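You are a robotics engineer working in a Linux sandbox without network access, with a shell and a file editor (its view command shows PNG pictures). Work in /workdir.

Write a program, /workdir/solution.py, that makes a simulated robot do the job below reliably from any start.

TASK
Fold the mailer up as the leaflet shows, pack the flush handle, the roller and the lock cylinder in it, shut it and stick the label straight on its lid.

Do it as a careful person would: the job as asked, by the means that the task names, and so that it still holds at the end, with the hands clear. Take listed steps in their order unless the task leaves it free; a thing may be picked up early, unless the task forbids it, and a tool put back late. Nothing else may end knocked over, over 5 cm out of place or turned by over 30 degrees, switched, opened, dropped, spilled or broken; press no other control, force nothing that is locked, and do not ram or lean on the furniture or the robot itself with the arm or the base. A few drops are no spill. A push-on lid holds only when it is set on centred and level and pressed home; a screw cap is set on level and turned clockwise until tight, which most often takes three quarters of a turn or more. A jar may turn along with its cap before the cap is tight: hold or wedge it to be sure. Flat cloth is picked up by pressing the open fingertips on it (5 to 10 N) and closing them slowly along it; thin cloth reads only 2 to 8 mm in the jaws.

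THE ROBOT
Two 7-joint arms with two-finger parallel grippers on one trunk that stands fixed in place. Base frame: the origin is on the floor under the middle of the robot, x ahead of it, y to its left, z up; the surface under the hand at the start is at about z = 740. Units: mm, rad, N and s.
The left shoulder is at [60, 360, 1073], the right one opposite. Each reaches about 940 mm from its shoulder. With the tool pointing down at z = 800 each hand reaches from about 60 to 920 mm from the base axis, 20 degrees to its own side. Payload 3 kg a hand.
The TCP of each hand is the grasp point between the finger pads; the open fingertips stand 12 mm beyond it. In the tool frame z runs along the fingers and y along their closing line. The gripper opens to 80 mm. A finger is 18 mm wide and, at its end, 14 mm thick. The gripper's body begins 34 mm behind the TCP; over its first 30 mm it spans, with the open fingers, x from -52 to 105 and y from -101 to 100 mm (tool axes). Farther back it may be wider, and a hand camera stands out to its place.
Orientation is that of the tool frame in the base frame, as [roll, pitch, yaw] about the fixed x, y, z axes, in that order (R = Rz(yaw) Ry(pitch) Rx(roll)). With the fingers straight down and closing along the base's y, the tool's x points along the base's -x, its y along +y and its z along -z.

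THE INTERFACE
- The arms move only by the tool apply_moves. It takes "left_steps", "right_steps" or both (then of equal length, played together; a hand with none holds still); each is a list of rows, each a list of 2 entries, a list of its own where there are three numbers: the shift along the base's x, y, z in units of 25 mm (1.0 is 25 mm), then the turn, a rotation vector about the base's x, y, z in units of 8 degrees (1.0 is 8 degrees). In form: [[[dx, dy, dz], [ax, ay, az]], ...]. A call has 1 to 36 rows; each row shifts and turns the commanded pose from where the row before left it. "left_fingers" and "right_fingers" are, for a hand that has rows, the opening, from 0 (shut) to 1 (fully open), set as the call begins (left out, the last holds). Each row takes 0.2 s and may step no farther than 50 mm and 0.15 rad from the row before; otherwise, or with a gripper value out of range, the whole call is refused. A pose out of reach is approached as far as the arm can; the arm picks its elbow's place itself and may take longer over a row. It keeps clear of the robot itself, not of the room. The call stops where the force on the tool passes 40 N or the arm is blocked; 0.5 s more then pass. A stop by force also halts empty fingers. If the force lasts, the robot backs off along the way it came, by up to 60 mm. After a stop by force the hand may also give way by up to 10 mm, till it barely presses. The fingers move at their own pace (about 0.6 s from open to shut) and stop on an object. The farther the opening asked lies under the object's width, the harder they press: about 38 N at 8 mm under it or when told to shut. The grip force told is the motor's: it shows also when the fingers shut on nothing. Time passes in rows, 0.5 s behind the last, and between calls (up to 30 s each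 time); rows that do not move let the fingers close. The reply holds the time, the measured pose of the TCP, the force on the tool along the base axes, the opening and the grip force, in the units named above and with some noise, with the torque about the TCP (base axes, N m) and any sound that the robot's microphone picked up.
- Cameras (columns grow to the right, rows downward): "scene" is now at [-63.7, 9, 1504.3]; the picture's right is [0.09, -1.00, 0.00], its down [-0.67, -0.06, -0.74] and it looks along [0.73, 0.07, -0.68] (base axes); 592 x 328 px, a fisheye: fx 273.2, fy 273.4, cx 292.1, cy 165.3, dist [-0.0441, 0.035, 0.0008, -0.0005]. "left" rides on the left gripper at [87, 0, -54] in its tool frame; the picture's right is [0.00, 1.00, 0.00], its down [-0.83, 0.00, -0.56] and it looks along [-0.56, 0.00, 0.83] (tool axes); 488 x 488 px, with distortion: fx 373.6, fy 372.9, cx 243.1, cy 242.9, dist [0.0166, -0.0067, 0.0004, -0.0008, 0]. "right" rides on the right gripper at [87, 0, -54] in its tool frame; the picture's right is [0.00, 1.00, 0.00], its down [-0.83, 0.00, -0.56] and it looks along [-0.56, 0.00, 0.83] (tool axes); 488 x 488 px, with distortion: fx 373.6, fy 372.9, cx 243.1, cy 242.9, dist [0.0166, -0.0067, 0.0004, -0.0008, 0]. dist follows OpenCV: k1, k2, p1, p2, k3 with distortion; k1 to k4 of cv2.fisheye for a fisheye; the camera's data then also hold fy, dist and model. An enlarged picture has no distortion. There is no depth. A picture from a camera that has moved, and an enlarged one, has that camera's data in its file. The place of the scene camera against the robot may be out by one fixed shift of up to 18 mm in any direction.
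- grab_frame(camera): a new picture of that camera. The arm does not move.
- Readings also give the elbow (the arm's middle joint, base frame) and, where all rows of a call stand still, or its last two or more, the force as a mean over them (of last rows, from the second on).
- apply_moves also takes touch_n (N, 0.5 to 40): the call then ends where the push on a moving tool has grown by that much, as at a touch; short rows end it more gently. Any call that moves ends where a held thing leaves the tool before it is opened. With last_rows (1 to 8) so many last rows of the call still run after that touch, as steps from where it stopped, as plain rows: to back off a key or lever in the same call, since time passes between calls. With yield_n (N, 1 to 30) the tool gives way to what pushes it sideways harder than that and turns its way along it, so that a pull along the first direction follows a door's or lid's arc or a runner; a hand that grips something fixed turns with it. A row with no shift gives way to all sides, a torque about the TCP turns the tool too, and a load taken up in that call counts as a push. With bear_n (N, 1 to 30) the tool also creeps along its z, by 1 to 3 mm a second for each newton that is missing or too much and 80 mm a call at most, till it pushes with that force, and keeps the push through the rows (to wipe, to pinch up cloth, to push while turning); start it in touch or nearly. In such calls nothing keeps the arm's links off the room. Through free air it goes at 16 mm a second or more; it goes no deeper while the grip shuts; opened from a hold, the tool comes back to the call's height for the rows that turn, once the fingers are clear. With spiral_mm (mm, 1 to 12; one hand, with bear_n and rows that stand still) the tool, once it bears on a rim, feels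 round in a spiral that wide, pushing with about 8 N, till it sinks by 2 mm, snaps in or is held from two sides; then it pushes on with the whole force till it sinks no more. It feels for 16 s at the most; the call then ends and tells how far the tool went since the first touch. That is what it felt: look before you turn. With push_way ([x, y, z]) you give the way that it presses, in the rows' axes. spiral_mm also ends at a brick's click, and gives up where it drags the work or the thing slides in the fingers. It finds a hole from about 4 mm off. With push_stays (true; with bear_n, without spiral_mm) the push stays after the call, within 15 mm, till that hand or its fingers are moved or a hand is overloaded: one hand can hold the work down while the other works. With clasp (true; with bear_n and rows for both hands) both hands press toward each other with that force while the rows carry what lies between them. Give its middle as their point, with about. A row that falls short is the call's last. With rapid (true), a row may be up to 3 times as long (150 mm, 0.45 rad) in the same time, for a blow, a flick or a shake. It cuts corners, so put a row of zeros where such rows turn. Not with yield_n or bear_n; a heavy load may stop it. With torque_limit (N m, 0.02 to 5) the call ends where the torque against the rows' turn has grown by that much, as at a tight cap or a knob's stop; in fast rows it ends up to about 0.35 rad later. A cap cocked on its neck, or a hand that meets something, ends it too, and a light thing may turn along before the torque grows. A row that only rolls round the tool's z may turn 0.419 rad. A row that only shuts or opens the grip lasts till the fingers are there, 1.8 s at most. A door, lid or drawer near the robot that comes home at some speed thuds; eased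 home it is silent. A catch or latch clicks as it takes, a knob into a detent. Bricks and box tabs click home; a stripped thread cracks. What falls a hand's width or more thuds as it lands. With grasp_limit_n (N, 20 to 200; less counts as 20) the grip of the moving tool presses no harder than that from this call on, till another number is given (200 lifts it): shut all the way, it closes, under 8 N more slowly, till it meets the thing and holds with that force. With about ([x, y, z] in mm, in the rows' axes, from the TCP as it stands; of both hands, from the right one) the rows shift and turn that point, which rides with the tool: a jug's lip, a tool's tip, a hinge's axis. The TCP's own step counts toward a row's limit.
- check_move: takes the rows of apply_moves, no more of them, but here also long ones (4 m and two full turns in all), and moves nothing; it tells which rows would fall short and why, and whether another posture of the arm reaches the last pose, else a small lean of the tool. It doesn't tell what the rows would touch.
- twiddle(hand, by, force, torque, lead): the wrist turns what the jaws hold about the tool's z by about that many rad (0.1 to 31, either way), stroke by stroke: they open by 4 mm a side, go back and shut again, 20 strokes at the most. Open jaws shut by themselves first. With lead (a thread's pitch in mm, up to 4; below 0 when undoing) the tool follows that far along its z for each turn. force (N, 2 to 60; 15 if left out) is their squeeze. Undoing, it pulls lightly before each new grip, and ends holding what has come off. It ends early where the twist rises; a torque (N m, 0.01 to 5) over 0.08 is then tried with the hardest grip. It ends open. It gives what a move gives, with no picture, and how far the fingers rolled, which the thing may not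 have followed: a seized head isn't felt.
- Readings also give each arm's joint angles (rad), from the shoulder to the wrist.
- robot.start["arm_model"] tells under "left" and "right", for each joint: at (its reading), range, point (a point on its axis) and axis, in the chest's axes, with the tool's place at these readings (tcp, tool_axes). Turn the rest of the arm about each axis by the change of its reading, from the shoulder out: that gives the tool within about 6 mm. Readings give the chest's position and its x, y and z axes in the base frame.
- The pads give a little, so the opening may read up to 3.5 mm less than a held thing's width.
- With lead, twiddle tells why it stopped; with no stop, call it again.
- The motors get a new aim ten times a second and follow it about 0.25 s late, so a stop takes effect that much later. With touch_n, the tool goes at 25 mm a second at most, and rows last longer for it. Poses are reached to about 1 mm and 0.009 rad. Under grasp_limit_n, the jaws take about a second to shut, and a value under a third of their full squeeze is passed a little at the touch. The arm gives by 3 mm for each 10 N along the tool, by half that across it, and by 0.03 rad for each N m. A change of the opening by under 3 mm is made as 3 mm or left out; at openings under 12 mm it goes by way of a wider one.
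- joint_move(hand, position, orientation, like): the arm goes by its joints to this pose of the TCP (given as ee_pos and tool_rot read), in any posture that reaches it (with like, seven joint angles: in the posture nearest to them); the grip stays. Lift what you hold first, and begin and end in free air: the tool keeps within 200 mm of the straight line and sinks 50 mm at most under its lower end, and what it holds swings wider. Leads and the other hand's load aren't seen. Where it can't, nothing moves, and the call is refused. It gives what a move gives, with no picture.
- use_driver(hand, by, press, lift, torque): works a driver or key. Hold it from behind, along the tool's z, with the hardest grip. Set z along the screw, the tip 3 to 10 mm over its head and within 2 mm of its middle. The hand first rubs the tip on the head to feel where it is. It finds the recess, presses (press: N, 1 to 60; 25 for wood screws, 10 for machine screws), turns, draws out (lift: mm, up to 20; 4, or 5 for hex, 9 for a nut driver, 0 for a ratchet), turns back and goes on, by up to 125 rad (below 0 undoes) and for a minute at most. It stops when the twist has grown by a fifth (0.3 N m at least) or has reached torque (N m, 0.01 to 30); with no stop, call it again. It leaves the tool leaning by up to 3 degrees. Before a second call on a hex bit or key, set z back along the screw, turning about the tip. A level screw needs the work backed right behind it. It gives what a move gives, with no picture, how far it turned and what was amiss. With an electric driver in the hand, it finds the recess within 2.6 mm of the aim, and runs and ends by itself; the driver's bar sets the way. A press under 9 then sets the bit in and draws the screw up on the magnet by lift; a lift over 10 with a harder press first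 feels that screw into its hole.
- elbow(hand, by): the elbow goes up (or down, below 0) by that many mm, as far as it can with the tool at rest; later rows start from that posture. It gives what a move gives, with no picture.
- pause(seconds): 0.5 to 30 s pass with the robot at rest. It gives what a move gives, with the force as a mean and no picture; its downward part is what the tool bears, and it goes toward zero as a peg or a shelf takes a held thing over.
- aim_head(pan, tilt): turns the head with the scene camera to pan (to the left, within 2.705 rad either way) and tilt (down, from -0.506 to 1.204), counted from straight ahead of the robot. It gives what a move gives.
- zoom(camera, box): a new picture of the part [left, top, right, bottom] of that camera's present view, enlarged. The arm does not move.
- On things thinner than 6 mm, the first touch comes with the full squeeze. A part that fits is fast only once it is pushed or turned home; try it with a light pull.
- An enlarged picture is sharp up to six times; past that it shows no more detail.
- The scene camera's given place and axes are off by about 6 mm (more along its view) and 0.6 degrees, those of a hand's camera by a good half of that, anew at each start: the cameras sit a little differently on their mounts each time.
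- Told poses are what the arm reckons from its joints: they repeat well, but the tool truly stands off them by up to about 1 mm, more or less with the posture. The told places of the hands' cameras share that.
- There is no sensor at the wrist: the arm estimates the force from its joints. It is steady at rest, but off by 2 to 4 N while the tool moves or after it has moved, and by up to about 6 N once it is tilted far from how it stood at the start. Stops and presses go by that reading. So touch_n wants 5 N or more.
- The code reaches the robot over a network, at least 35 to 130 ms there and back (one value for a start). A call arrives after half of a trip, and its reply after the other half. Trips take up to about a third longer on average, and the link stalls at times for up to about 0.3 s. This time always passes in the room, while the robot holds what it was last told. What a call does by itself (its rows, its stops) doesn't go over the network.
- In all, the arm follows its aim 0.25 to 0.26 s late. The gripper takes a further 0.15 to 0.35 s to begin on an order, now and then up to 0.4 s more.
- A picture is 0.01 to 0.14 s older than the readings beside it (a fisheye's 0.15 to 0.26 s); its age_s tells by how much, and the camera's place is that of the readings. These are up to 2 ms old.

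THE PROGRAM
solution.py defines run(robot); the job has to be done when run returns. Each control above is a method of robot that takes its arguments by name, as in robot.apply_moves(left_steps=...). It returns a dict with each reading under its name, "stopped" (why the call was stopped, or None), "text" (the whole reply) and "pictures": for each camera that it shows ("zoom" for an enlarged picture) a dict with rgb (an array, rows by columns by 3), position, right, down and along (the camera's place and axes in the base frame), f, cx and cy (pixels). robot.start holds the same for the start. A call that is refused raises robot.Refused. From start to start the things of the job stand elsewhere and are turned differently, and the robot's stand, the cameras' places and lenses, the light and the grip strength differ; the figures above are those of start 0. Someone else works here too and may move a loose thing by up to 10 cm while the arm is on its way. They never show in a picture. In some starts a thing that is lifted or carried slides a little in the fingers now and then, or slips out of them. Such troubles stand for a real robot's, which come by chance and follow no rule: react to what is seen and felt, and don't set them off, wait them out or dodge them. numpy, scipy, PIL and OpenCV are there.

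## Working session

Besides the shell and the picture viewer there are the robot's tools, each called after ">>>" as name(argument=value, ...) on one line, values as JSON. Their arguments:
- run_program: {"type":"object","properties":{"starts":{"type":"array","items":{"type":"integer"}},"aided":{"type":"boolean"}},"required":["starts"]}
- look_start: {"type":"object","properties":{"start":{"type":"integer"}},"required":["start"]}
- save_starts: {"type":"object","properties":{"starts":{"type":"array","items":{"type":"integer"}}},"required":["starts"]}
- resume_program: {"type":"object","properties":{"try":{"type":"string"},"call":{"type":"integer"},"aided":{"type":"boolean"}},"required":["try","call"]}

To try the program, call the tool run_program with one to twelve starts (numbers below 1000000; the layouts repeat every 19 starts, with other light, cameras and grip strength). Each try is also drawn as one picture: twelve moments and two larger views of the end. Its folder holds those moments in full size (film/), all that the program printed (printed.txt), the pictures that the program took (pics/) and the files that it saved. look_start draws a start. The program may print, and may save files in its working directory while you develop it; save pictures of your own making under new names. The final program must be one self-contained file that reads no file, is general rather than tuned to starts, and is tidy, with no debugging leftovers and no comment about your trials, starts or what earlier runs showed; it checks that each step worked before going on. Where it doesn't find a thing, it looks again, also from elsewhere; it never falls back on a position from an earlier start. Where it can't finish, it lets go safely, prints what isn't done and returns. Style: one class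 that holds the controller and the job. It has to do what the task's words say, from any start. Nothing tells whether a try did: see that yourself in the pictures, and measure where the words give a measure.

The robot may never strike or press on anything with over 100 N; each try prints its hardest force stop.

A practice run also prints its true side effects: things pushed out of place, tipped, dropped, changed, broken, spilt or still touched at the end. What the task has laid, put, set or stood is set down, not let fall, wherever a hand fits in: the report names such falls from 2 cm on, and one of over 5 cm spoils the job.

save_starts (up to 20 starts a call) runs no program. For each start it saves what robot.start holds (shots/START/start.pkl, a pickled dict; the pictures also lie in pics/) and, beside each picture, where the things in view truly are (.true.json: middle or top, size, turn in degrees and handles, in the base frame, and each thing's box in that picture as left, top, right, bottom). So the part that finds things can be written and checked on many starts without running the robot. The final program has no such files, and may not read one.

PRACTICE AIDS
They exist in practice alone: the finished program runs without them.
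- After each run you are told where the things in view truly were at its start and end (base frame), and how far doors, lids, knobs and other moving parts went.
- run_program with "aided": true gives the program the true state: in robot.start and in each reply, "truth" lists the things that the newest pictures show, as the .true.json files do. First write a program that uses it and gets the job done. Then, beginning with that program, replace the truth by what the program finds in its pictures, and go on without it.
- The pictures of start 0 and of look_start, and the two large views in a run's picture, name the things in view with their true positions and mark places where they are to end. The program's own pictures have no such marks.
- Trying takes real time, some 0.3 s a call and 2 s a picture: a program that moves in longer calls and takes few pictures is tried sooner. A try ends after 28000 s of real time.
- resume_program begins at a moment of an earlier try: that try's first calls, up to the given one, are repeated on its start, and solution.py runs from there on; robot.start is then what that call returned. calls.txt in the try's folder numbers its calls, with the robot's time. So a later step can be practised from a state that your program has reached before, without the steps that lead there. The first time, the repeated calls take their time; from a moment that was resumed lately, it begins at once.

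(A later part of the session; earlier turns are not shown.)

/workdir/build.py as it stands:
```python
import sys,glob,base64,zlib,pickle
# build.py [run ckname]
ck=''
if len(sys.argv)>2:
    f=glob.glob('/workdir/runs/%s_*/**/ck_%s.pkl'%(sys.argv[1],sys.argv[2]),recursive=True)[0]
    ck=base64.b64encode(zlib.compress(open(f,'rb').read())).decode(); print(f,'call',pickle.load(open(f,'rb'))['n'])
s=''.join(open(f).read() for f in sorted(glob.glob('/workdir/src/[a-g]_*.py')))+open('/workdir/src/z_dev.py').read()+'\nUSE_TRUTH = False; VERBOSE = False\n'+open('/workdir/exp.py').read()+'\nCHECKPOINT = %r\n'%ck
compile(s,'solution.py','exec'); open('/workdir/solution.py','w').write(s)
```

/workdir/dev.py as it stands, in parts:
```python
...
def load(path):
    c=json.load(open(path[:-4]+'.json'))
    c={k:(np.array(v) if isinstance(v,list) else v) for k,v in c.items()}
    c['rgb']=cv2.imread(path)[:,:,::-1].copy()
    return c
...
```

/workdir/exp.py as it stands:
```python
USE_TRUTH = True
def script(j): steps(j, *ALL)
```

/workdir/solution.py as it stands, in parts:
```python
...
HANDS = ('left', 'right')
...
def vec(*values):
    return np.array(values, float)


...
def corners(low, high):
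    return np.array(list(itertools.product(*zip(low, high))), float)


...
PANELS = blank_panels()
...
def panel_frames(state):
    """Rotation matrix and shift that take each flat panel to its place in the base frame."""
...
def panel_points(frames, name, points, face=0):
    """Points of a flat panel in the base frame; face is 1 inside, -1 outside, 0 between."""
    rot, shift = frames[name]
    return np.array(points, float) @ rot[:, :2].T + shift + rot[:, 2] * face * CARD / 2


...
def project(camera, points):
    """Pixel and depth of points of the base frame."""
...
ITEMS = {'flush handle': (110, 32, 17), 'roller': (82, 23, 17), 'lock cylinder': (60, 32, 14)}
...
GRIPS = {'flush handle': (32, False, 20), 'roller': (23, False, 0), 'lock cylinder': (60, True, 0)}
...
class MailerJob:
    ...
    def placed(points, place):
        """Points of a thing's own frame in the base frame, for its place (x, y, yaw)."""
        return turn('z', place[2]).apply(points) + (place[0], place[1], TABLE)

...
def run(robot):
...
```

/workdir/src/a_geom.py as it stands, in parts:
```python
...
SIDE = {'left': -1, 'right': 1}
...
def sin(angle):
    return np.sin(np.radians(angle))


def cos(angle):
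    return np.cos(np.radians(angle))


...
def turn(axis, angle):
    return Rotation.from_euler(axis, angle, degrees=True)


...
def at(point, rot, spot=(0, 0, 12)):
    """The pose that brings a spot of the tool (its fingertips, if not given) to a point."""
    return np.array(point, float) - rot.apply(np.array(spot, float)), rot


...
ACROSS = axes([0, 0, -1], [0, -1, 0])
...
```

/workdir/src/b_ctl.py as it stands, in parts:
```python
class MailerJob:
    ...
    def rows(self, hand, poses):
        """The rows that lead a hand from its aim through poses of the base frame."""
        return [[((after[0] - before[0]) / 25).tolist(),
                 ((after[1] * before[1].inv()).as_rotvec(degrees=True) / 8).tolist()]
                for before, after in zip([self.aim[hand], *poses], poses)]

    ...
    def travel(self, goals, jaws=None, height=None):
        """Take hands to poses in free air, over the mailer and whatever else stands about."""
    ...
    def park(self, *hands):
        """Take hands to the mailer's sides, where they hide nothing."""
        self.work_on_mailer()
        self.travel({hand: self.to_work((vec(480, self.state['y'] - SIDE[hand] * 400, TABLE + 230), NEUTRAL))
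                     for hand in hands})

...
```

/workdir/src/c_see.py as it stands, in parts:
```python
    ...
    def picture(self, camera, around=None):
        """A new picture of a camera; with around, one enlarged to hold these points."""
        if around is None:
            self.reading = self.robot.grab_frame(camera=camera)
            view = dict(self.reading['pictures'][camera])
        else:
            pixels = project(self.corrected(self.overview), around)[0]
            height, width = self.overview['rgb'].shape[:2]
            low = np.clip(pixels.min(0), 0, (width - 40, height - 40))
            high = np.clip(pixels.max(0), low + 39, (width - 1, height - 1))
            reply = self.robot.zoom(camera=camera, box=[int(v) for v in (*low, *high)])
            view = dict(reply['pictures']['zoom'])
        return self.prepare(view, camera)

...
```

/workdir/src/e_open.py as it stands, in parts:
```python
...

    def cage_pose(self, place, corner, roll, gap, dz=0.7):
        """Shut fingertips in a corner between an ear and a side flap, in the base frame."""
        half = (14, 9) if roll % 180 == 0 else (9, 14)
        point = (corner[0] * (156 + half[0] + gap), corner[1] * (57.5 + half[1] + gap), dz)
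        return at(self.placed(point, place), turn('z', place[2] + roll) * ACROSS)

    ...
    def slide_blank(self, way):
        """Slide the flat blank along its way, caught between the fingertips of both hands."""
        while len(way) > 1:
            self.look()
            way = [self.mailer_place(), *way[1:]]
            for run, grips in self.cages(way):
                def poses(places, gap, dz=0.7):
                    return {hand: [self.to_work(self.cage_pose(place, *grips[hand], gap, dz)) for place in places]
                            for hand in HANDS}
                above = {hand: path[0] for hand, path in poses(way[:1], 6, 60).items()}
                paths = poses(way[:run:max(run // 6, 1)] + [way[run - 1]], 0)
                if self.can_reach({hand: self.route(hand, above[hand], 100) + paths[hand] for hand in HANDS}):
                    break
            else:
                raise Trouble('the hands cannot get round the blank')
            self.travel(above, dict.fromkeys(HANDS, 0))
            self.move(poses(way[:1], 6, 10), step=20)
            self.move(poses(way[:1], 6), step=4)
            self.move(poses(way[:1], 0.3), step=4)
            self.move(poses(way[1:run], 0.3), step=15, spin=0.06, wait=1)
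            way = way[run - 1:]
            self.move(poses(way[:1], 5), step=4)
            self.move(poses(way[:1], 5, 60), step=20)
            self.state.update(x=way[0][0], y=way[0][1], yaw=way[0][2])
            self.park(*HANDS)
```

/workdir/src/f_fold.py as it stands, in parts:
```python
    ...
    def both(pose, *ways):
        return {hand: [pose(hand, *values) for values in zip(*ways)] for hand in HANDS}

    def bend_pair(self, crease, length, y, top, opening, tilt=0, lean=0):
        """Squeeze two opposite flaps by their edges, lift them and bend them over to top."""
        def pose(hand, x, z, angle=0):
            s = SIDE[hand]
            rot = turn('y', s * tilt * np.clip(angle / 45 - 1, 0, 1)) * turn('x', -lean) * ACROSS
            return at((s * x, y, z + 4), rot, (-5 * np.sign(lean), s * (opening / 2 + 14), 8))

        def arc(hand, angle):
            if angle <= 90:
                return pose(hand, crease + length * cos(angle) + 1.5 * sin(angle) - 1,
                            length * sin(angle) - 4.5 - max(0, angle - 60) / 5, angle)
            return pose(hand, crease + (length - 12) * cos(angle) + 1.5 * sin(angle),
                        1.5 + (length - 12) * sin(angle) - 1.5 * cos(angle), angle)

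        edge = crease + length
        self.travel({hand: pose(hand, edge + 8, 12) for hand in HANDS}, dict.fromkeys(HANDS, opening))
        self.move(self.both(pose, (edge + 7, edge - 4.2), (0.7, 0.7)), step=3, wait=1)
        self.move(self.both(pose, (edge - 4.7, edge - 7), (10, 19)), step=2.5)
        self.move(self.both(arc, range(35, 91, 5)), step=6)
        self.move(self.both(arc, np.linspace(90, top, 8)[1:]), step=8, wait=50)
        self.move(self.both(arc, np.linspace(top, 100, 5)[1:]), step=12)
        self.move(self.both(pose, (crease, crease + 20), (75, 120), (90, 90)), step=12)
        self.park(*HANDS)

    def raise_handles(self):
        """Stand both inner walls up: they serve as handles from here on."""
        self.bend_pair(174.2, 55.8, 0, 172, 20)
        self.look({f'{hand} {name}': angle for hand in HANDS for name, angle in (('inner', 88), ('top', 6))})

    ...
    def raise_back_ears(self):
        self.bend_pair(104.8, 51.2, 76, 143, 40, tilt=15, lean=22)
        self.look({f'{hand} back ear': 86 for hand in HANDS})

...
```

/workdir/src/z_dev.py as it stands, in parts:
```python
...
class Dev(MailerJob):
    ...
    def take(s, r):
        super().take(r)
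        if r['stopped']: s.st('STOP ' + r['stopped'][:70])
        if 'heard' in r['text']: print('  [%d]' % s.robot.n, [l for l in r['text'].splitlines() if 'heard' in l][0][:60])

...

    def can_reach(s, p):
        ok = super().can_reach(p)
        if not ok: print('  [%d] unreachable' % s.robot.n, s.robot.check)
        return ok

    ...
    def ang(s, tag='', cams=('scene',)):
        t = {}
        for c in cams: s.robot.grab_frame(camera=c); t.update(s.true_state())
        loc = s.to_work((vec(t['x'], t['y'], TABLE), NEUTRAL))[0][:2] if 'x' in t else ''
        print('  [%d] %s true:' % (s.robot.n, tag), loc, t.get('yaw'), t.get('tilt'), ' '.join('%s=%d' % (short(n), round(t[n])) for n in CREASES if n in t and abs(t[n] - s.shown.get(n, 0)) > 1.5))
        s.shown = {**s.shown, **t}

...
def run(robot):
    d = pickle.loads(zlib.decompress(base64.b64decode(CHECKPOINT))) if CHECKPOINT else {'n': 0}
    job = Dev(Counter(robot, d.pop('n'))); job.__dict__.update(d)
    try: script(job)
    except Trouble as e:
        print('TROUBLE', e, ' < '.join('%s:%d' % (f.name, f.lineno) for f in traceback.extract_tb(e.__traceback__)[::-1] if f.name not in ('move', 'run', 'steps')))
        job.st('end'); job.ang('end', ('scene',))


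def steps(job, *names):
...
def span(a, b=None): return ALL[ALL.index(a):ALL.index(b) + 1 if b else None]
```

```bash
cd /workdir && python3 - <<'E'
s=open('/workdir/src/c_see.py').read()
s=s.replace("""            self.reading = self.robot.grab_frame(camera=camera)
            view = dict(self.reading['pictures'][camera])""","""            view = dict(self.robot.grab_frame(camera=camera)['pictures'][camera])""")
open('/workdir/src/c_see.py','w').write(s)
E
cat > mock.py <<'E'
# kinematic mock that only catches code errors: python3 mock.py
import os,pickle,json,sys
os.makedirs('/tmp/mock',exist_ok=True); os.chdir('/tmp/mock')
exec(open('/workdir/solution.py').read())
class Mock:
    class Refused(Exception): pass
    def __init__(s):
        s.start=pickle.load(open('/workdir/shots/8/start.pkl','rb')); s.r={k:v for k,v in s.start.items() if k not in('pictures','truth')}; s.r.update(stopped=None,text='heard: click')
        s.job=None; s.things={'flush handle':vec(630,128,62),'roller':vec(360,135,61),'lock cylinder':vec(544,58,-77)}; s.label=vec(609,-498,-80)
    def pose(s,h): return np.array(s.r[h+'_ee_pos']),Rotation.from_euler('xyz',s.r[h+'_tool_rot'])
    def apply_moves(s,**k):
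        for h in HANDS:
            p,R=s.pose(h)
            assert len(k.get(h+'_steps',[]))<=36
            for d,a in k.get(h+'_steps',[]):
                assert np.linalg.norm(d)<=2.001 and np.linalg.norm(a)*8<=8.6,(d,a)
                p=p+25*np.array(d); R=Rotation.from_rotvec(8*np.array(a),degrees=True)*R
            s.r[h+'_ee_pos']=p; s.r[h+'_tool_rot']=R.as_euler('xyz')
            if h+'_fingers' in k:
                assert 0<=k[h+'_fingers']<=1
                f=[x for x in traceback.extract_stack() if x.name=='pick']
                s.r[h+'_opening']=max(80*k[h+'_fingers'],GRIPS[sys._getframe(0).f_back and s.name()][0] if f else 2.5)
        return dict(s.r)
    def name(s):
        f=sys._getframe()
        while f.f_code.co_name!='pick': f=f.f_back
        return f.f_locals['name']
    def aim_head(s,**k): return dict(s.r)
    pause=joint_move=elbow=aim_head
    def check_move(s,**k): return {'text':''}
    def render(s,c):
        f=sys._getframe()
        while not isinstance(f.f_locals.get('self'),MailerJob): f=f.f_back
        j=f.f_locals['self']; c={**c,'axes':np.stack([c['right'],c['down'],c['along']],1)}; im=np.full(c['rgb'].shape,60,np.uint8)
        def poly(P,col):
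            p,d=project(c,P)
            if d.min()>5: cv2.fillConvexPoly(im,cv2.convexHull(np.round(np.clip(p,-1e4,1e4)*16).astype(np.int32)),col,cv2.LINE_AA,4)
        for x in range(270,950,40):
            for y in range(-800,280,40): poly(corners((x,y,740),(x+41,y+41,740)),(160,147,125))
        st=dict(j.state) if hasattr(j,'views') or 'work' in j.__dict__ else {**j.state,'x':393,'y':-132,'yaw':-101}
        F=panel_frames(st)
        for n in PANELS: poly(panel_points(F,n,PANELS[n][3],1),(176,143,106))
        for n,col in zip(ITEMS,((30,30,30),(225,110,45),(200,160,50))):
            x,y,z=ITEMS[n]; poly(j.placed(corners((-x/2,-y/2,0),(x/2,y/2,z)),j.items.get(n,s.things[n])),col)
        poly(j.placed(corners((-60,-21,0),(60,97,74)),s.label),(50,52,58)); poly(j.placed(corners((-38,-45,75),(38,45,75)),s.label),(235,230,230)); poly(j.placed(corners((-38,31,75),(38,45,75)),s.label),(60,60,150))
        c['rgb']=im; return c
    def grab_frame(s,camera):
        c=dict(s.start['pictures'][camera])
        if camera!='scene':
            p,R=s.pose(camera); c.update(position=p+R.apply([87,0,-54]),right=R.apply([0,1,0]),down=R.apply([-.829,0,-.559]),along=R.apply([-.559,0,.829]))
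        return {'pictures':{camera:s.render(c)}}
    def zoom(s,camera,box):
        c=dict(s.start['pictures'][camera]); c.pop('dist'); c.pop('model'); c.pop('fy')
        b=(np.array(box).reshape(2,2)-(c['cx'],c['cy']))/c['f']; t=np.tan(np.linalg.norm(b,axis=1))/np.linalg.norm(b,axis=1); b=b*t[:,None]
        f=592/(b[1]-b[0]).max(); m=b.mean(0); c.update(f=f,cx=296-f*m[0],cy=296-f*m[1],rgb=np.zeros((592,592,3),np.uint8))
        return {'pictures':{'zoom':s.render(c)}}
run(Mock())
E
python3 build.py; wc -l solution.py src/*; time python3 mock.py 2>&1 | tail -40
```

```text
  1386 solution.py
   228 src/a_geom.py
   155 src/b_ctl.py
   202 src/c_see.py
   152 src/d_things.py
   302 src/e_open.py
   224 src/f_fold.py
   117 src/z_dev.py
  2766 total
survey @0 t=0
  [1] heard: click
  [2] heard: click
  [4] heard: click
  [6] heard: click
  [8] heard: click
  [9] heard: click
  [11] heard: click
  [13] heard: click
Traceback (most recent call last):
  File "/workdir/mock.py", line 57, in <module>
    run(Mock())
    ~~~^^^^^^^^
  File "<string>", line 1358, in run
  File "<string>", line 1384, in script
  File "<string>", line 1372, in steps
  File "<string>", line 777, in survey
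  File "<string>", line 747, in mailer_picture
  File "<string>", line 1316, in picture
  File "<string>", line 396, in picture
TypeError: only length-1 arrays can be converted to Python scalars
real	0m1.676s
user	0m1.759s
sys	0m0.107s
```

```bash
cd /workdir && sed -i "s|pixels = project(self.corrected(self.overview), around)\[0\]|pixels = project(self.corrected(self.overview), around)[0].reshape(-1, 2)|" src/c_see.py && python3 build.py && time python3 mock.py 2>&1 | grep -v heard | tail -40
```

```text
survey @0 t=0
  [15] look [ 393.1 -132.  -101. ] 
find_things @15 t=0
plan @17 t=0
  edge 276.0 stage [478. -60. -90.] work [478. -40. -90.] 7
clear_way @17 t=0
slide_blank @62 t=0
  [63] look [ 393.1 -132.1 -101. ] 
  [73] look [478.  -60.1 -90. ] 
raise_handles @73 t=0
  [83] look [477.9 -60.3 -90. ] Ltop=8 Linner=90 Rtop=8 Rinner=90
rock_forward @83 t=0
  [95] look [477.3 -40.1 -90. ] front=50
raise_back_ears @95 t=0
  [105] look [477.2 -41.2 -89.8] Lbe=88 Rbe=90
bend_front_wall @105 t=0
  [117] look [477.6 -41.4 -89.8] front=72 Rbe=92
fold_front @117 t=0
  [131] look [478.  -41.2 -89.8] front=88
  [144] look [478.5 -41.6 -89.8] Rfe=80
  [158] look [479.  -42.7 -89.6] Lfe=80
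fold_sides @158 t=0
  [168] look [479.4 -43.3 -89.6] back=28
  [193] look [480.  -43.8 -89.5] back=90 Lbe=84 Rbe=90 Rfe=90 Router=92 Rtop=90 Rinner=90
  [219] look [480.5 -44.2 -89.5] Lbe=90 Lfe=90 Louter=91 Ltop=90 Linner=90
end @219 t=0
real	0m6.425s
user	0m6.416s
sys	0m0.197s
```

>>> run_program(starts=[8,12], aided=true)

```text
start 8: the program ran to its end; ended at 96 s after 70 calls; force stops 1, the hardest at 40 N; side effects: sp box left front ear is still touched; sp box right back ear is still touched; picture: runs/073_start8/film.png
truly, at the start (base frame, mm): mailer middle [393.0, -132.0, 741.0], turned -101.0 degrees; flush handle middle [630.0, 128.0, 748.0], turned -118.0 degrees; mailer inside top [397.0, -133.0, 743.0], turned -101.0 degrees; roller middle [360.0, 135.0, 748.0], turned 61.0 degrees; lock cylinder middle [544.0, 58.0, 747.0], turned -77.0 degrees; label middle [609.0, -498.0, 815.0], turned -80.0 degrees; mailer right lid wing middle [538.0, -282.0, 741.0], turned to 0.0 degrees (shut 90.0, open 0.0); mailer right back ear middle [451.0, -276.0, 741.0], turned to 0.0 degrees (shut 90.0, open 0.0); mailer left lid wing middle [585.0, -50.0, 741.0], turned to 0.0 degrees (shut 90.0, open 0.0); label feeder middle [646.0, -491.0, 777.0], turned -80.0 degrees; mailer right wall top middle [360.0, -300.0, 741.0], turned to 0.0 degrees (shut 90.0, open 0.0); mailer right outer wall middle [366.0, -267.0, 741.0], turned to 0.0 degrees (shut 90.0, open 0.0); mailer right inner wall middle [353.0, -331.0, 741.0], turned to 0.0 degrees (shut 90.0, open 0.0); mailer lid middle [560.0, -166.0, 741.0], turned to -0.0 degrees (shut 90.0, open 0.0); mailer left back ear middle [502.0, -22.0, 741.0], turned to 0.0 degrees (shut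 90.0, open 0.0); mailer back wall middle [478.0, -149.0, 741.0], turned to -0.0 degrees (shut 90.0, open 0.0)
truly, at the end (base frame, mm): mailer middle [420.0, -100.0, 742.0], turned -96.0 degrees; flush handle middle [675.0, 185.0, 748.0], turned -180.0 degrees; mailer inside top [424.0, -100.0, 743.0], turned -96.0 degrees; roller middle [314.0, 152.0, 748.0], turned -90.0 degrees; label middle [609.0, -498.0, 815.0], turned -80.0 degrees; mailer left front ear middle [350.0, 39.0, 742.0], turned to 0.0 degrees (shut 90.0, open 0.0); mailer right back ear middle [490.0, -238.0, 742.0], turned to 0.2 degrees (shut 90.0, open 0.0); mailer left wall top middle [439.0, 70.0, 742.0], turned to 0.0 degrees (shut 90.0, open 0.0); mailer right wall top middle [401.0, -269.0, 742.0], turned to 0.0 degrees (shut 90.0, open 0.0); mailer right inner wall middle [398.0, -302.0, 742.0], turned to 0.0 degrees (shut 90.0, open 0.0); mailer left outer wall middle [435.0, 38.0, 742.0], turned to -0.0 degrees (shut 90.0, open 0.0); mailer left inner wall middle [442.0, 102.0, 742.0], turned to 0.0 degrees (shut 90.0, open 0.0); mailer right outer wall middle [405.0, -237.0, 742.0], turned to 0.0 degrees (shut 90.0, open 0.0); mailer right lid wing middle [577.0, -236.0, 742.0], turned to 0.0 degrees (shut 90.0, open 0.0); mailer left back ear middle [518.0, 20.0, 742.0], turned to 0.0 degrees (shut 90.0, open 0.0); mailer right front ear middle [322.0, -219.0, 742.0], turned to 0.0 degrees (shut 90.0, open 0.0)
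truly, parts that move: mailer right lid wing turns from 90 (shut) to 0 (open) degrees: 0 at the start, 0 to 0 on the way, 0 at the end; mailer right back ear turns from 90 (shut) to 0 (open) degrees: 0 at the start, 0 to 0.2 on the way, 0.2 at the end; mailer left lid wing turns from 90 (shut) to 0 (open) degrees: 0 at the start, 0 to 0 on the way, 0 at the end; mailer right wall top turns from 90 (shut) to 0 (open) degrees: 0 at the start, 0 to 0 on the way, 0 at the end; mailer right outer wall turns from 90 (shut) to 0 (open) degrees: 0 at the start, 0 to 0 on the way, 0 at the end; mailer right inner wall turns from 90 (shut) to 0 (open) degrees: 0 at the start, 0 to 0 on the way, 0 at the end; mailer lid turns from 90 (shut) to 0 (open) degrees: -0 at the start, -0 to -0 on the way, -0 at the end; mailer left back ear turns from 90 (shut) to 0 (open) degrees: 0 at the start, 0 to 0 on the way, 0 at the end
survey @0 t=0
  [15] look moved[-0.   0.2  0.2] err[-0.2 -0.2 -0.2]  
find_things @15 t=27
plan @17 t=27
  edge 276.0 stage [458. -60. -90.] work [458. -40. -90.] 7
clear_way @17 t=27
  [21] locate flush handle [631.5 128.6  61.5] changed 5 err [1.5 0.6] -0
slide_blank @62 t=86
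  [63] look moved[0.2 0.2 0.2] err[-0.3 -0.3 -0.2]  
  [69] STOP stopped in row 7 (right hand): the force on the tool passed its limit  l p[-201.  -60.   12.] e[-31.1   6.3  -0.3] F[-6. -1. -1.] o0.0 | r p[132. 103.  12.] e[-38.7  36.2  -0.2] F[6. 3. 2.] o8.4
TROUBLE stopped in row 7 (right hand): the force on the tool passed its limit at 40 N (the readings are from after the stop); the commanded pose is now the measured one slide_blank:1034 < script:1384
  [69] end l p[-201.  -60.   12.] e[0. 0. 0.] F[-6. -1. -1.] o0.0 | r p[132. 103.  12.] e[0. 0. 0.] F[6. 3. 2.] o8.4
  [70] end true: [-38.   20.3] -96.0 0

start 12: the program ran to its end; ended at 97 s after 65 calls; force stops 0; side effects: none; picture: runs/073_start12/film.png
truly, at the start (base frame, mm): mailer middle [455.0, 38.0, 741.0], turned 170.0 degrees; flush handle middle [520.0, 229.0, 748.0], turned 95.0 degrees; mailer inside top [454.0, 34.0, 743.0], turned 170.0 degrees; roller middle [632.0, 228.0, 748.0], turned -18.0 degrees; lock cylinder middle [430.0, 285.0, 747.0], turned -82.0 degrees; label middle [429.0, -385.0, 815.0], turned -90.0 degrees; mailer left lid wing middle [542.0, -151.0, 741.0], turned to 0.0 degrees (shut 90.0, open 0.0); mailer left back ear middle [568.0, -68.0, 741.0], turned to 0.0 degrees (shut 90.0, open 0.0); leaflet middle [805.0, -50.0, 873.0], turned -90.0 degrees; mailer left wall top middle [623.0, 9.0, 741.0], turned to 0.0 degrees (shut 90.0, open 0.0); mailer left inner wall middle [655.0, 3.0, 741.0], turned to 0.0 degrees (shut 90.0, open 0.0); mailer lid middle [426.0, -130.0, 741.0], turned to -0.0 degrees (shut 90.0, open 0.0); mailer left outer wall middle [591.0, 14.0, 741.0], turned to -0.0 degrees (shut 90.0, open 0.0); mailer tuck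 flap middle [412.0, -210.0, 741.0], turned to -0.0 degrees (shut 90.0, open 0.0); mailer back wall middle [440.0, -47.0, 741.0], turned to -0.0 degrees (shut 90.0, open 0.0); mailer front wall middle [470.0, 123.0, 741.0], turned to 0.0 degrees (shut 90.0, open 0.0)
truly, at the end (base frame, mm): mailer middle [403.0, 17.0, 742.0], turned -124.0 degrees; flush handle middle [609.0, 315.0, 748.0], turned -180.0 degrees; mailer inside top [406.0, 14.0, 743.0], turned -124.0 degrees; roller middle [632.0, 228.0, 748.0], turned -18.0 degrees; lock cylinder middle [448.0, 358.0, 747.0], turned 0.0 degrees; label middle [429.0, -385.0, 815.0], turned -90.0 degrees; mailer right back ear middle [401.0, -138.0, 742.0], turned to 0.0 degrees (shut 90.0, open 0.0); mailer left front ear middle [405.0, 172.0, 742.0], turned to 0.1 degrees (shut 90.0, open 0.0); mailer left wall top middle [499.0, 158.0, 742.0], turned to 0.0 degrees (shut 90.0, open 0.0); mailer right wall top middle [307.0, -125.0, 742.0], turned to 0.1 degrees (shut 90.0, open 0.0); mailer right outer wall middle [326.0, -98.0, 742.0], turned to 0.0 degrees (shut 90.0, open 0.0); mailer left outer wall middle [480.0, 131.0, 742.0], turned to 0.0 degrees (shut 90.0, open 0.0); mailer left inner wall middle [517.0, 185.0, 742.0], turned to 0.0 degrees (shut 90.0, open 0.0); mailer right inner wall middle [289.0, -152.0, 742.0], turned to -0.0 degrees (shut 90.0, open 0.0); mailer right lid wing middle [479.0, -177.0, 742.0], turned to 0.1 degrees (shut 90.0, open 0.0); mailer right front ear middle [260.0, -44.0, 742.0], turned to 0.1 degrees (shut 90.0, open 0.0)
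truly, parts that move: mailer left lid wing turns from 90 (shut) to 0 (open) degrees: 0 at the start, 0 to 0 on the way, 0 at the end; mailer left back ear turns from 90 (shut) to 0 (open) degrees: 0 at the start, 0 to 0.1 on the way, 0.1 at the end; mailer left wall top turns from 90 (shut) to 0 (open) degrees: 0 at the start, 0 to 0 on the way, 0 at the end; mailer left inner wall turns from 90 (shut) to 0 (open) degrees: 0 at the start, 0 to 0 on the way, 0 at the end; mailer lid turns from 90 (shut) to 0 (open) degrees: -0 at the start, -0 to -0 on the way, 0 at the end; mailer left outer wall turns from 90 (shut) to 0 (open) degrees: -0 at the start, -0 to -0 on the way, 0 at the end; mailer tuck flap turns from 90 (shut) to 0 (open) degrees: -0 at the start, -0 to -0 on the way, 0 at the end; mailer back wall turns from 90 (shut) to 0 (open) degrees: -0 at the start, -0 to -0 on the way, -0 at the end
survey @0 t=0
  [15] look moved[0.4 0.7 0.1] err[-0.3 -0.7 -0. ]  
find_things @15 t=27
plan @17 t=27
  edge 228.0 stage [390.   0. 260.] work [430.   0. -90.] 20
clear_way @17 t=27
slide_blank @47 t=66
  [48] look moved[0.3 0.7 0. ] err[-0.6 -0.8 -0. ]  
  [58] look moved[ 0.1 -0.  -0.2] err[-0.5 -0.4 -0.2]  
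TROUBLE a hand fell short of its way slide_blank:1034 < script:1384
  [64] end l p[  -6. -158.   13.] e[0. 0. 0.] F[ 1.  1. -1.] o0.0 | r p[ 86. 192.  12.] e[0. 0. 0.] F[-1. -0.  0.] o0.0
  [65] end true: [39.7 17. ] -124.0 0
```

```bash
cd /workdir && python3 - <<'E'
s=open('/workdir/src/z_dev.py').read()
s=s.replace("""        if 'heard' in r['text']""","""        for l in r['text'].splitlines():
            if 'short' in l or 'reach' in l: print('  [%d] !' % s.robot.n, l[:200])
        s.last_aim = None
        if 'heard' in r['text']""")
s=s.replace("""    def can_reach""","""    def rows(s, h, poses):
        s.goal = {**getattr(s, 'goal', {}), h: poses[-1]}; return super().rows(h, poses)

    def can_reach""")
s=s.replace("job.st('end');","job.aim = job.goal; job.st('end'); print('  q', [np.round(job.reading[h + '_joint angles'], 2).tolist() for h in HANDS]);")
open('/workdir/src/z_dev.py','w').write(s)
s=open('/workdir/src/e_open.py').read()
s=s.replace("poses(way[:1], 0.3)","poses(way[:1], 2)").replace("poses(way[1:run], 0.3), step=15","poses(way[1:run], 2), step=10").replace("gap, dz=0.7","gap, dz=1.2").replace("poses(way[:1], 5)","poses(way[:1], 7)").replace("poses(way[:1], 5, 60)","poses(way[:1], 7, 60)")
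open('/workdir/src/e_open.py','w').write(s)
E
cat > exp.py <<'E'
USE_TRUTH = True
def script(j): steps(j, *span('slide_blank'))
E
find runs/073_start8 -name 'ck_*' | head -3; python3 build.py 073 slide_blank; sed -i "s|'/workdir/runs/%s_\*/|'/workdir/runs/%s*/|" build.py; python3 build.py 073_start8 slide_blank; sed -n 60,64p runs/073_start8/calls.txt
```

```text
runs/073_start8/ck_clear_way.pkl
runs/073_start8/ck_plan.pkl
runs/073_start8/ck_slide_blank.pkl
/workdir/runs/073_start8/ck_slide_blank.pkl call 62
/workdir/runs/073_start8/ck_slide_blank.pkl call 62
60 84.1 s apply_moves
61 85.7 s apply_moves
62 85.8 s grab_frame
63 86.0 s zoom
64 86.2 s check_move
```

>>> resume_program(try="073_start8", call=62, aided=true)

```text
start 8: the program ran to its end; ended at 210 s after 49 calls; force stops 0; side effects: none; picture: runs/074_start8/film.png
truly, at the start (base frame, mm): mailer middle [393.0, -132.0, 741.0], turned -101.0 degrees; flush handle middle [630.0, 128.0, 748.0], turned -118.0 degrees; mailer inside top [397.0, -133.0, 743.0], turned -101.0 degrees; roller middle [360.0, 135.0, 748.0], turned 61.0 degrees; lock cylinder middle [544.0, 58.0, 747.0], turned -77.0 degrees; label middle [609.0, -498.0, 815.0], turned -80.0 degrees; mailer right lid wing middle [538.0, -282.0, 741.0], turned to 0.0 degrees (shut 90.0, open 0.0); mailer right back ear middle [451.0, -276.0, 741.0], turned to 0.0 degrees (shut 90.0, open 0.0); mailer left lid wing middle [585.0, -50.0, 741.0], turned to 0.0 degrees (shut 90.0, open 0.0); label feeder middle [646.0, -491.0, 777.0], turned -80.0 degrees; mailer right wall top middle [360.0, -300.0, 741.0], turned to 0.0 degrees (shut 90.0, open 0.0); mailer right outer wall middle [366.0, -267.0, 741.0], turned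 to 0.0 degrees (shut 90.0, open 0.0); mailer right inner wall middle [353.0, -331.0, 741.0], turned to 0.0 degrees (shut 90.0, open 0.0); mailer lid middle [560.0, -166.0, 741.0], turned to -0.0 degrees (shut 90.0, open 0.0); mailer left back ear middle [502.0, -22.0, 741.0], turned to 0.0 degrees (shut 90.0, open 0.0); mailer back wall middle [478.0, -149.0, 741.0], turned to -0.0 degrees (shut 90.0, open 0.0)
truly, at the end (base frame, mm): mailer middle [447.0, -18.0, 756.0], turned -89.0 degrees; flush handle middle [675.0, 185.0, 748.0], turned -180.0 degrees; mailer inside top [451.0, -18.0, 757.0], turned -89.0 degrees; roller middle [288.0, 163.0, 748.0], turned -123.0 degrees; lock cylinder middle [557.0, 240.0, 747.0], turned 0.0 degrees; label middle [609.0, -498.0, 815.0], turned -80.0 degrees; mailer front wall middle [363.0, -20.0, 776.0], turned to 0.9 degrees (shut 90.0, open 0.0); mailer right front ear middle [366.0, -149.0, 775.0], turned to 1.0 degrees (shut 90.0, open 0.0); mailer left front ear middle [362.0, 110.0, 778.0], turned to 0.3 degrees (shut 90.0, open 0.0); mailer right outer wall middle [449.0, -156.0, 755.0], turned to 0.7 degrees (shut 90.0, open 0.0); mailer right wall top middle [449.0, -189.0, 755.0], turned to -1.3 degrees (shut 90.0, open 0.0); mailer right inner wall middle [451.0, -220.0, 761.0], turned to 15.5 degrees (shut 90.0, open 0.0); mailer left outer wall middle [444.0, 120.0, 756.0], turned to -3.5 degrees (shut 90.0, open 0.0); folded blue work t-shirt middle [508.0, 480.0, 769.0], turned -89.0 degrees; mailer back wall middle [531.0, -17.0, 743.0], turned to 13.0 degrees (shut 90.0, open 0.0); mailer right back ear middle [532.0, -145.0, 752.0], turned to 23.8 degrees (shut 90.0, open 0.0)
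truly, parts that move: mailer right lid wing turns from 90 (shut) to 0 (open) degrees: 0 at the start, 0 to 1.2 on the way, 1.2 at the end; mailer right back ear turns from 90 (shut) to 0 (open) degrees: 0 at the start, 0 to 50.3 on the way, 23.8 at the end; mailer left lid wing turns from 90 (shut) to 0 (open) degrees: 0 at the start, 0 to 0.7 on the way, 0.7 at the end; mailer right wall top turns from 90 (shut) to 0 (open) degrees: 0 at the start, -2.5 to 8.7 on the way, -1.3 at the end; mailer right outer wall turns from 90 (shut) to 0 (open) degrees: 0 at the start, -2.4 to 1.1 on the way, 0.7 at the end; mailer right inner wall turns from 90 (shut) to 0 (open) degrees: 0 at the start, 0 to 41 on the way, 15.5 at the end; mailer lid turns from 90 (shut) to 0 (open) degrees: -0 at the start, -0 to -0 on the way, -0 at the end; mailer left back ear turns from 90 (shut) to 0 (open) degrees: 0 at the start, -0.4 to 137 on the way, 70.6 at the end
slide_blank @62 t=86
  [63] look moved[0.2 0.2 0.2] err[-0.7 -0.1 -0.2]  
  [73] look moved[-6.  0. -2.] err[-1.3 -1.   0.6]  
raise_handles @73 t=102
  [83] look moved[ 6. 27.  2.] err[ -1.4 -23.2   0.3]  Ltop=9(-1) Linner=92(-3) Rinner=15(+62)
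rock_forward @83 t=134
  [92] lag l p[-175.   26.   51.] e[0.9 1.1 9.1] F[-1.  1. -1.] o29.7 | r p[175.  25.  42.] e[-0.2  0.5  0.2] F[-0.  0.  0.] o30.0
  [95] look moved[-25.  -2.   0.] err[16.9  2.6 -0.3] tilt13 Louter=-5(+2) Ltop=1(+5)
raise_back_ears @95 t=170
  [105] look moved[-2. 22.  0.] err[ 0.9 -7.5 -0.4] tilt13 Lbe=71(+15)
bend_front_wall @105 t=200
TROUBLE the fingers missed the card pinch:379 < bend_front_wall:1111 < script:1390
  [110] end l p[-379.   49.  229.] e[ 0.1  0.2 -0.1] F[ 1. -1. -0.] o39.6 | r p[  35. -116.   84.] e[ 0.1 -0.6 -1. ] F[-0.  0.  0.] o36.0
  q [[-1.7, 1.19, 1.81, 2.51, -1.15, 1.4, 0.82], [2.47, 0.83, -0.97, 2.66, 1.65, 0.05, -1.56]]
  [111] end true: [-2. 16.] -89.0 13 back=13 Rbe=24
```

```bash
cd /workdir && cat > exp.py <<'E'
USE_TRUTH = True
def trace(j, cams=('scene',)):
    mv = j.move
    def move(*a, **k):
        ok = mv(*a, **k); j.st('m'); j.ang('', cams); return ok
    j.move = move
def script(j):
    trace(j); j.bend_pair(174.2, 55.8, 0, 172, 20)
E
python3 - <<'E'
s=open('/workdir/exp.py').read()
t=s[s.index('def trace'):s.index('def script')]
open('/workdir/src/z_dev.py','a').write('\n\n'+t)
open('/workdir/exp.py','w').write(s.replace(t,''))
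E
python3 build.py 074 raise_handles
```

```text
/workdir/runs/074_start8/ck_raise_handles.pkl call 73
```

>>> resume_program(try="074_start8", call=73, aided=true)

```text
start 8: the program ran to its end; ended at 134 s after 17 calls; force stops 0; side effects: none; picture: runs/075_start8/film.png
truly, at the start (base frame, mm): mailer middle [393.0, -132.0, 741.0], turned -101.0 degrees; flush handle middle [630.0, 128.0, 748.0], turned -118.0 degrees; mailer inside top [397.0, -133.0, 743.0], turned -101.0 degrees; roller middle [360.0, 135.0, 748.0], turned 61.0 degrees; lock cylinder middle [544.0, 58.0, 747.0], turned -77.0 degrees; label middle [609.0, -498.0, 815.0], turned -80.0 degrees; mailer right lid wing middle [538.0, -282.0, 741.0], turned to 0.0 degrees (shut 90.0, open 0.0); mailer right back ear middle [451.0, -276.0, 741.0], turned to 0.0 degrees (shut 90.0, open 0.0); mailer left lid wing middle [585.0, -50.0, 741.0], turned to 0.0 degrees (shut 90.0, open 0.0); label feeder middle [646.0, -491.0, 777.0], turned -80.0 degrees; mailer right wall top middle [360.0, -300.0, 741.0], turned to 0.0 degrees (shut 90.0, open 0.0); mailer right outer wall middle [366.0, -267.0, 741.0], turned to 0.0 degrees (shut 90.0, open 0.0); mailer right inner wall middle [353.0, -331.0, 741.0], turned to 0.0 degrees (shut 90.0, open 0.0); mailer lid middle [560.0, -166.0, 741.0], turned to -0.0 degrees (shut 90.0, open 0.0); mailer left back ear middle [502.0, -22.0, 741.0], turned to 0.0 degrees (shut 90.0, open 0.0); mailer back wall middle [478.0, -149.0, 741.0], turned to -0.0 degrees (shut 90.0, open 0.0)
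truly, at the end (base frame, mm): mailer middle [456.0, -32.0, 742.0], turned -90.0 degrees; flush handle middle [675.0, 185.0, 748.0], turned -180.0 degrees; mailer inside top [460.0, -32.0, 743.0], turned -90.0 degrees; roller middle [314.0, 152.0, 748.0], turned -90.0 degrees; lock cylinder middle [557.0, 240.0, 747.0], turned 0.0 degrees; label middle [609.0, -498.0, 815.0], turned -80.0 degrees; folded blue work t-shirt middle [508.0, 480.0, 769.0], turned -89.0 degrees; label feeder middle [646.0, -491.0, 777.0], turned -80.0 degrees; folded blue work t-shirt middle [503.0, 482.0, 749.0], turned -91.0 degrees; mailer left inner wall middle [456.0, 137.0, 771.0], turned to 92.2 degrees (shut 90.0, open 0.0); mailer left wall top middle [456.0, 139.0, 742.0], turned to 8.8 degrees (shut 90.0, open 0.0); mailer right inner wall middle [456.0, -234.0, 749.0], turned to 17.0 degrees (shut 90.0, open 0.0); mailer left outer wall middle [456.0, 106.0, 742.0], turned to 0.0 degrees (shut 90.0, open 0.0); mailer left back ear middle [541.0, 98.0, 742.0], turned to 0.1 degrees (shut 90.0, open 0.0); mailer right wall top middle [456.0, -203.0, 742.0], turned to -1.4 degrees (shut 90.0, open 0.0); mailer left front ear middle [371.0, 98.0, 742.0], turned to 0.1 degrees (shut 90.0, open 0.0)
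truly, parts that move: mailer right lid wing turns from 90 (shut) to 0 (open) degrees: 0 at the start, 0 to 0 on the way, 0 at the end; mailer right back ear turns from 90 (shut) to 0 (open) degrees: 0 at the start, 0 to 0.1 on the way, 0.1 at the end; mailer left lid wing turns from 90 (shut) to 0 (open) degrees: 0 at the start, 0 to 0 on the way, 0 at the end; mailer right wall top turns from 90 (shut) to 0 (open) degrees: 0 at the start, -2.7 to 9 on the way, -1.4 at the end; mailer right outer wall turns from 90 (shut) to 0 (open) degrees: 0 at the start, 0 to 0.1 on the way, 0.1 at the end; mailer right inner wall turns from 90 (shut) to 0 (open) degrees: 0 at the start, 0 to 44 on the way, 17 at the end; mailer lid turns from 90 (shut) to 0 (open) degrees: -0 at the start, -0 to -0 on the way, -0 at the end; mailer left back ear turns from 90 (shut) to 0 (open) degrees: 0 at the start, 0 to 0.1 on the way, 0.1 at the end
  [74] m l p[-262.   -1.   24.] e[ 0.3 -0.6  0. ] F[ 0.  0. -0.] o20.1 | r p[262.   1.  24.] e[ 0.1  0.6 -0.1] F[-1.  1.  0.] o20.1
  [75]  true: [0. 0.] -92.0 0 
  [76] m l p[-254.    1.   13.] e[-4.   0.9  0.2] F[-11.   0.   1.] o17.7 | r p[254.   0.  13.] e[3.8 0.  0.4] F[12.  0.  0.] o17.7
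  [77]  true: [0. 0.] -92.0 0 
  [78] m l p[-251.    2.   31.] e[-3.5  1.6 -0.1] F[-11.  -0.   1.] o18.0 | r p[251.  -0.  32.] e[ 3.7 -0.2  0.9] F[11. -0.  0.] o18.0
  [79]  true: [0. 0.] -92.0 0 Ltop=9 Linner=9 Rtop=9 Rinner=9
  [80] m l p[-199.    1.   57.] e[-0.3  1.3  0.1] F[-3.  1.  2.] o19.5 | r p[199.   0.  58.] e[0.5 0.3 0.8] F[ 4. -1.  4.] o19.5
  [81]  true: [-35.   -0.2] -92.0 0 Louter=11 Ltop=11 Linner=117 Rtop=6 Rinner=44
  [83] m l p[-154.    1.   21.] e[1.  1.1 0.2] F[0. 2. 5.] o20.1 | r p[155.   0.  21.] e[-0.1  0.2  0.2] F[0. 1. 2.] o20.1
  [84]  true: [-30.2   3.9] -90.0 0 Louter=0 Ltop=20 Linner=154 Rtop=-3 Rinner=12
  [85] m l p[-192.    1.   56.] e[ 0.5  0.6 -0.5] F[ 2. -1.  0.] o20.1 | r p[192.   0.  57.] e[-0.3  0.1  0. ] F[-1.  2. -0.] o20.1
  [86]  true: [-28.1   3. ] -90.0 0 Ltop=9 Linner=92 Rinner=17
  [87] m l p[-218.    1.  131.] e[-0.3  0.6 -0.9] F[ 2.  0. -1.] o20.1 | r p[218.   0. 132.] e[0.  0.1 0.1] F[ 0. -0. -1.] o20.1
  [88]  true: [-28.1   3. ] -90.0 0 
  [89] m l p[-400.   14.  230.] e[ 0.4  0.4 -0.2] F[ 1.  0. -0.] o20.1 | r p[398.  42. 230.] e[-0.3 -0.  -0.1] F[-2. -1. -0.] o20.1
  [90]  true: [-28.1   3. ] -90.0 0
```

```bash
cd /workdir && python3 - <<'E'
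s=open('/workdir/src/f_fold.py').read()
old=s[s.index("    def bend_pair"):s.index("    def raise_handles")]
new='''    def bend_pair(self, crease, length, y, top, opening, last_tilt=0, lean=0):
        """Squeeze two opposite flaps by their edges, lift them and bend them over to top.

        On the way up the fingers slope outward, so that neither flap can lag behind.
        """
        def pose(hand, x, z, angle=0):
            s = SIDE[hand]
            tilt = np.interp(angle, (20, 50, 90, 130), (0, 20, 20, last_tilt))
            rot = turn('y', s * tilt) * turn('x', -lean) * ACROSS
            return at((s * x, y, z + 4), rot, (-5 * np.sign(lean), s * (opening / 2 + 14), 8))

        def arc(hand, angle):
            if angle <= 55:
                return pose(hand, crease + length * cos(angle) + 1.5 * sin(angle) - 1,
                            length * sin(angle) - 3.5, angle)
            return pose(hand, crease + (length - 12) * cos(angle) + 1.5 * sin(angle),
                        1.5 + (length - 12) * sin(angle) - 1.5 * cos(angle), angle)

        edge = crease + length
        self.travel({hand: pose(hand, edge + 8, 12) for hand in HANDS}, dict.fromkeys(HANDS, opening))
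        self.move(self.both(pose, (edge + 7, edge - 4.2), (0.7, 0.7)), step=3, wait=1)
        self.move(self.both(pose, (edge - 4.7, edge - 7), (10, 19)), step=2.5)
        self.move(self.both(arc, (35, 40, 45, 50, 55, 72, 80, 90)), step=5)
        self.move(self.both(arc, np.linspace(90, top, 8)[1:]), step=8, wait=50)
        self.move(self.both(arc, np.linspace(top, 100, 5)[1:]), step=12)
        self.move(self.both(pose, (crease, crease + 20), (75, 120), (100, 130)), step=12)
        self.park(*HANDS)

'''
s=s.replace(old,new).replace("40, tilt=15, lean=22","40, last_tilt=15, lean=22")
open('/workdir/src/f_fold.py','w').write(s)
E
cat > exp.py <<'E'
USE_TRUTH = True
def script(j):
    trace(j); steps(j, 'raise_handles'); del j.move; steps(j, *span('rock_forward'))
E
python3 build.py 074 raise_handles
```

```text
/workdir/runs/074_start8/ck_raise_handles.pkl call 73
```

>>> resume_program(try="074_start8", call=73, aided=true)

```text
start 8: the program ran to its end; ended at 212 s after 46 calls; force stops 0; side effects: none; picture: runs/076_start8/film.png
truly, at the start (base frame, mm): mailer middle [393.0, -132.0, 741.0], turned -101.0 degrees; flush handle middle [630.0, 128.0, 748.0], turned -118.0 degrees; mailer inside top [397.0, -133.0, 743.0], turned -101.0 degrees; roller middle [360.0, 135.0, 748.0], turned 61.0 degrees; lock cylinder middle [544.0, 58.0, 747.0], turned -77.0 degrees; label middle [609.0, -498.0, 815.0], turned -80.0 degrees; mailer right lid wing middle [538.0, -282.0, 741.0], turned to 0.0 degrees (shut 90.0, open 0.0); mailer right back ear middle [451.0, -276.0, 741.0], turned to 0.0 degrees (shut 90.0, open 0.0); mailer left lid wing middle [585.0, -50.0, 741.0], turned to 0.0 degrees (shut 90.0, open 0.0); label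 feeder middle [646.0, -491.0, 777.0], turned -80.0 degrees; mailer right wall top middle [360.0, -300.0, 741.0], turned to 0.0 degrees (shut 90.0, open 0.0); mailer right outer wall middle [366.0, -267.0, 741.0], turned to 0.0 degrees (shut 90.0, open 0.0); mailer right inner wall middle [353.0, -331.0, 741.0], turned to 0.0 degrees (shut 90.0, open 0.0); mailer lid middle [560.0, -166.0, 741.0], turned to -0.0 degrees (shut 90.0, open 0.0); mailer left back ear middle [502.0, -22.0, 741.0], turned to 0.0 degrees (shut 90.0, open 0.0); mailer back wall middle [478.0, -149.0, 741.0], turned to -0.0 degrees (shut 90.0, open 0.0)
truly, at the end (base frame, mm): mailer middle [467.0, -140.0, 742.0], turned -83.0 degrees; flush handle middle [675.0, 185.0, 748.0], turned -180.0 degrees; mailer inside top [471.0, -139.0, 743.0], turned -83.0 degrees; roller middle [314.0, 152.0, 748.0], turned -90.0 degrees; lock cylinder middle [557.0, 240.0, 747.0], turned 0.0 degrees; label middle [609.0, -498.0, 815.0], turned -80.0 degrees; mailer front wall middle [382.0, -150.0, 742.0], turned to 0.1 degrees (shut 90.0, open 0.0); mailer right front ear middle [399.0, -279.0, 742.0], turned to 0.2 degrees (shut 90.0, open 0.0); mailer right outer wall middle [484.0, -277.0, 742.0], turned to 0.2 degrees (shut 90.0, open 0.0); mailer left front ear middle [367.0, -21.0, 742.0], turned to 0.1 degrees (shut 90.0, open 0.0); mailer right wall top middle [488.0, -309.0, 742.0], turned to -0.0 degrees (shut 90.0, open 0.0); mailer right inner wall middle [492.0, -340.0, 751.0], turned to 19.0 degrees (shut 90.0, open 0.0); mailer right back ear middle [564.0, -235.0, 766.0], turned to 86.5 degrees (shut 90.0, open 0.0); mailer back wall middle [552.0, -129.0, 742.0], turned to -0.0 degrees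 (shut 90.0, open 0.0); mailer left outer wall middle [450.0, -3.0, 742.0], turned to 0.2 degrees (shut 90.0, open 0.0); mailer left wall top middle [446.0, 30.0, 742.0], turned to -1.2 degrees (shut 90.0, open 0.0)
truly, parts that move: mailer right lid wing turns from 90 (shut) to 0 (open) degrees: 0 at the start, 0 to 0.1 on the way, 0.1 at the end; mailer right back ear turns from 90 (shut) to 0 (open) degrees: 0 at the start, 0 to 145.5 on the way, 86.5 at the end; mailer left lid wing turns from 90 (shut) to 0 (open) degrees: 0 at the start, 0 to 0.1 on the way, 0.1 at the end; mailer right wall top turns from 90 (shut) to 0 (open) degrees: 0 at the start, 0 to 8.8 on the way, -0 at the end; mailer right outer wall turns from 90 (shut) to 0 (open) degrees: 0 at the start, 0 to 0.2 on the way, 0.2 at the end; mailer right inner wall turns from 90 (shut) to 0 (open) degrees: 0 at the start, 0 to 39.9 on the way, 19 at the end; mailer lid turns from 90 (shut) to 0 (open) degrees: -0 at the start, -0 to -0 on the way, -0 at the end; mailer left back ear turns from 90 (shut) to 0 (open) degrees: 0 at the start, 0 to 144.9 on the way, 86.1 at the end
raise_handles @73 t=102
  [74] m l p[-261.   -0.   24.] e[ 0.6 -0.3  0. ] F[ 0.  0. -0.] o20.1 | r p[262.   1.  24.] e[0.2 0.6 0.1] F[-1.  1.  0.] o20.1
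  [75]  true: [0. 0.] -92.0 0 
  [76] m l p[-254.    1.   13.] e[-4.1  1.1  0. ] F[-11.  -0.   1.] o18.0 | r p[254.   1.  13.] e[3.9 0.8 0.4] F[12.  1.  0.] o18.0
  [77]  true: [0. 0.] -92.0 0 
  [78] m l p[-251.    1.   31.] e[-4.1  1.4  0. ] F[-10.   0.   1.] o18.0 | r p[250.   0.  31.] e[3.3 0.1 0.5] F[10. -1.  0.] o18.0
  [79]  true: [0. 0.] -92.0 0 Ltop=9 Linner=9 Rtop=9 Rinner=9
  [80] m l p[-201.    0.   49.] e[-0.   0.4  0.2] F[-3.  1.  1.] o19.8 | r p[202.   0.  49.] e[0.9 0.  0.2] F[4. 0. 1.] o19.5
  [81]  true: [-36.    0.7] -92.0 0 Louter=11 Linner=119 Rinner=40
  [83] m l p[-155.    1.   24.] e[0.1 1.1 2.5] F[-1.  0. 10.] o19.8 | r p[155.  -0.  21.] e[ 0.4 -0.1  0. ] F[0. 2. 1.] o20.1
  [84]  true: [60.3 20.1] -85.0 0 Louter=0 Ltop=0 Linner=85 Rtop=0 Rinner=19
  [85] m l p[-193.    1.   50.] e[ 0.1  0.8 -0.3] F[ 2.  1. -0.] o20.1 | r p[193.   1.  50.] e[-0.1  0.8 -0. ] F[-1.  0. -1.] o20.1
  [86]  true: [66.3 21.3] -84.0 0 Linner=59
  [87] m l p[-218.    1.  131.] e[ 0.2  0.6 -0.6] F[ 0.  1. -1.] o20.1 | r p[218.   1. 132.] e[-0.4  1.  -0.3] F[-2. -0. -0.] o20.1
  [88]  true: [66.3 21.3] -84.0 0 
  [89] m l p[-400.   14.  229.] e[ 0.4 -0.2 -0.8] F[ 1. -0.  0.] o20.1 | r p[399.  43. 229.] e[-0.1  1.1 -1. ] F[-1.  1.  0.] o20.1
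  [90]  true: [66.3 21.3] -84.0 0 
  [91] look moved[ 19. -67.   8.] err[-7.5 56.6 -3.2]  Linner=59(+29) Rtop=0(+6) Rinner=19(+69)
end @91 t=134
rock_forward @91 t=134
  [103] look moved[  10. -101.    8.] err[ -9.2 101.6  -7.4]  
raise_back_ears @103 t=172
  [113] look moved[-1.  1. -1.] err[-0.9  0.6  0.3]  Linner=45(+14)
bend_front_wall @113 t=202
TROUBLE the fingers missed the card pinch:379 < bend_front_wall:1115 < script:1402
  [118] end l p[-394.   65.  230.] e[0.1 0.2 0.1] F[ 1. -0.  0.] o39.9 | r p[  35. -115.   86.] e[-0.3  0.2  0.5] F[1. 1. 0.] o36.0
  q [[-1.46, 1.06, 1.79, 2.48, -1.08, 1.3, 1.01], [2.46, 0.98, -1.17, 2.83, 2.42, 0.41, -2.56]]
  [119] end true: [0.7 0.8] -83.0 0 Ltop=-1 Rbe=86
```

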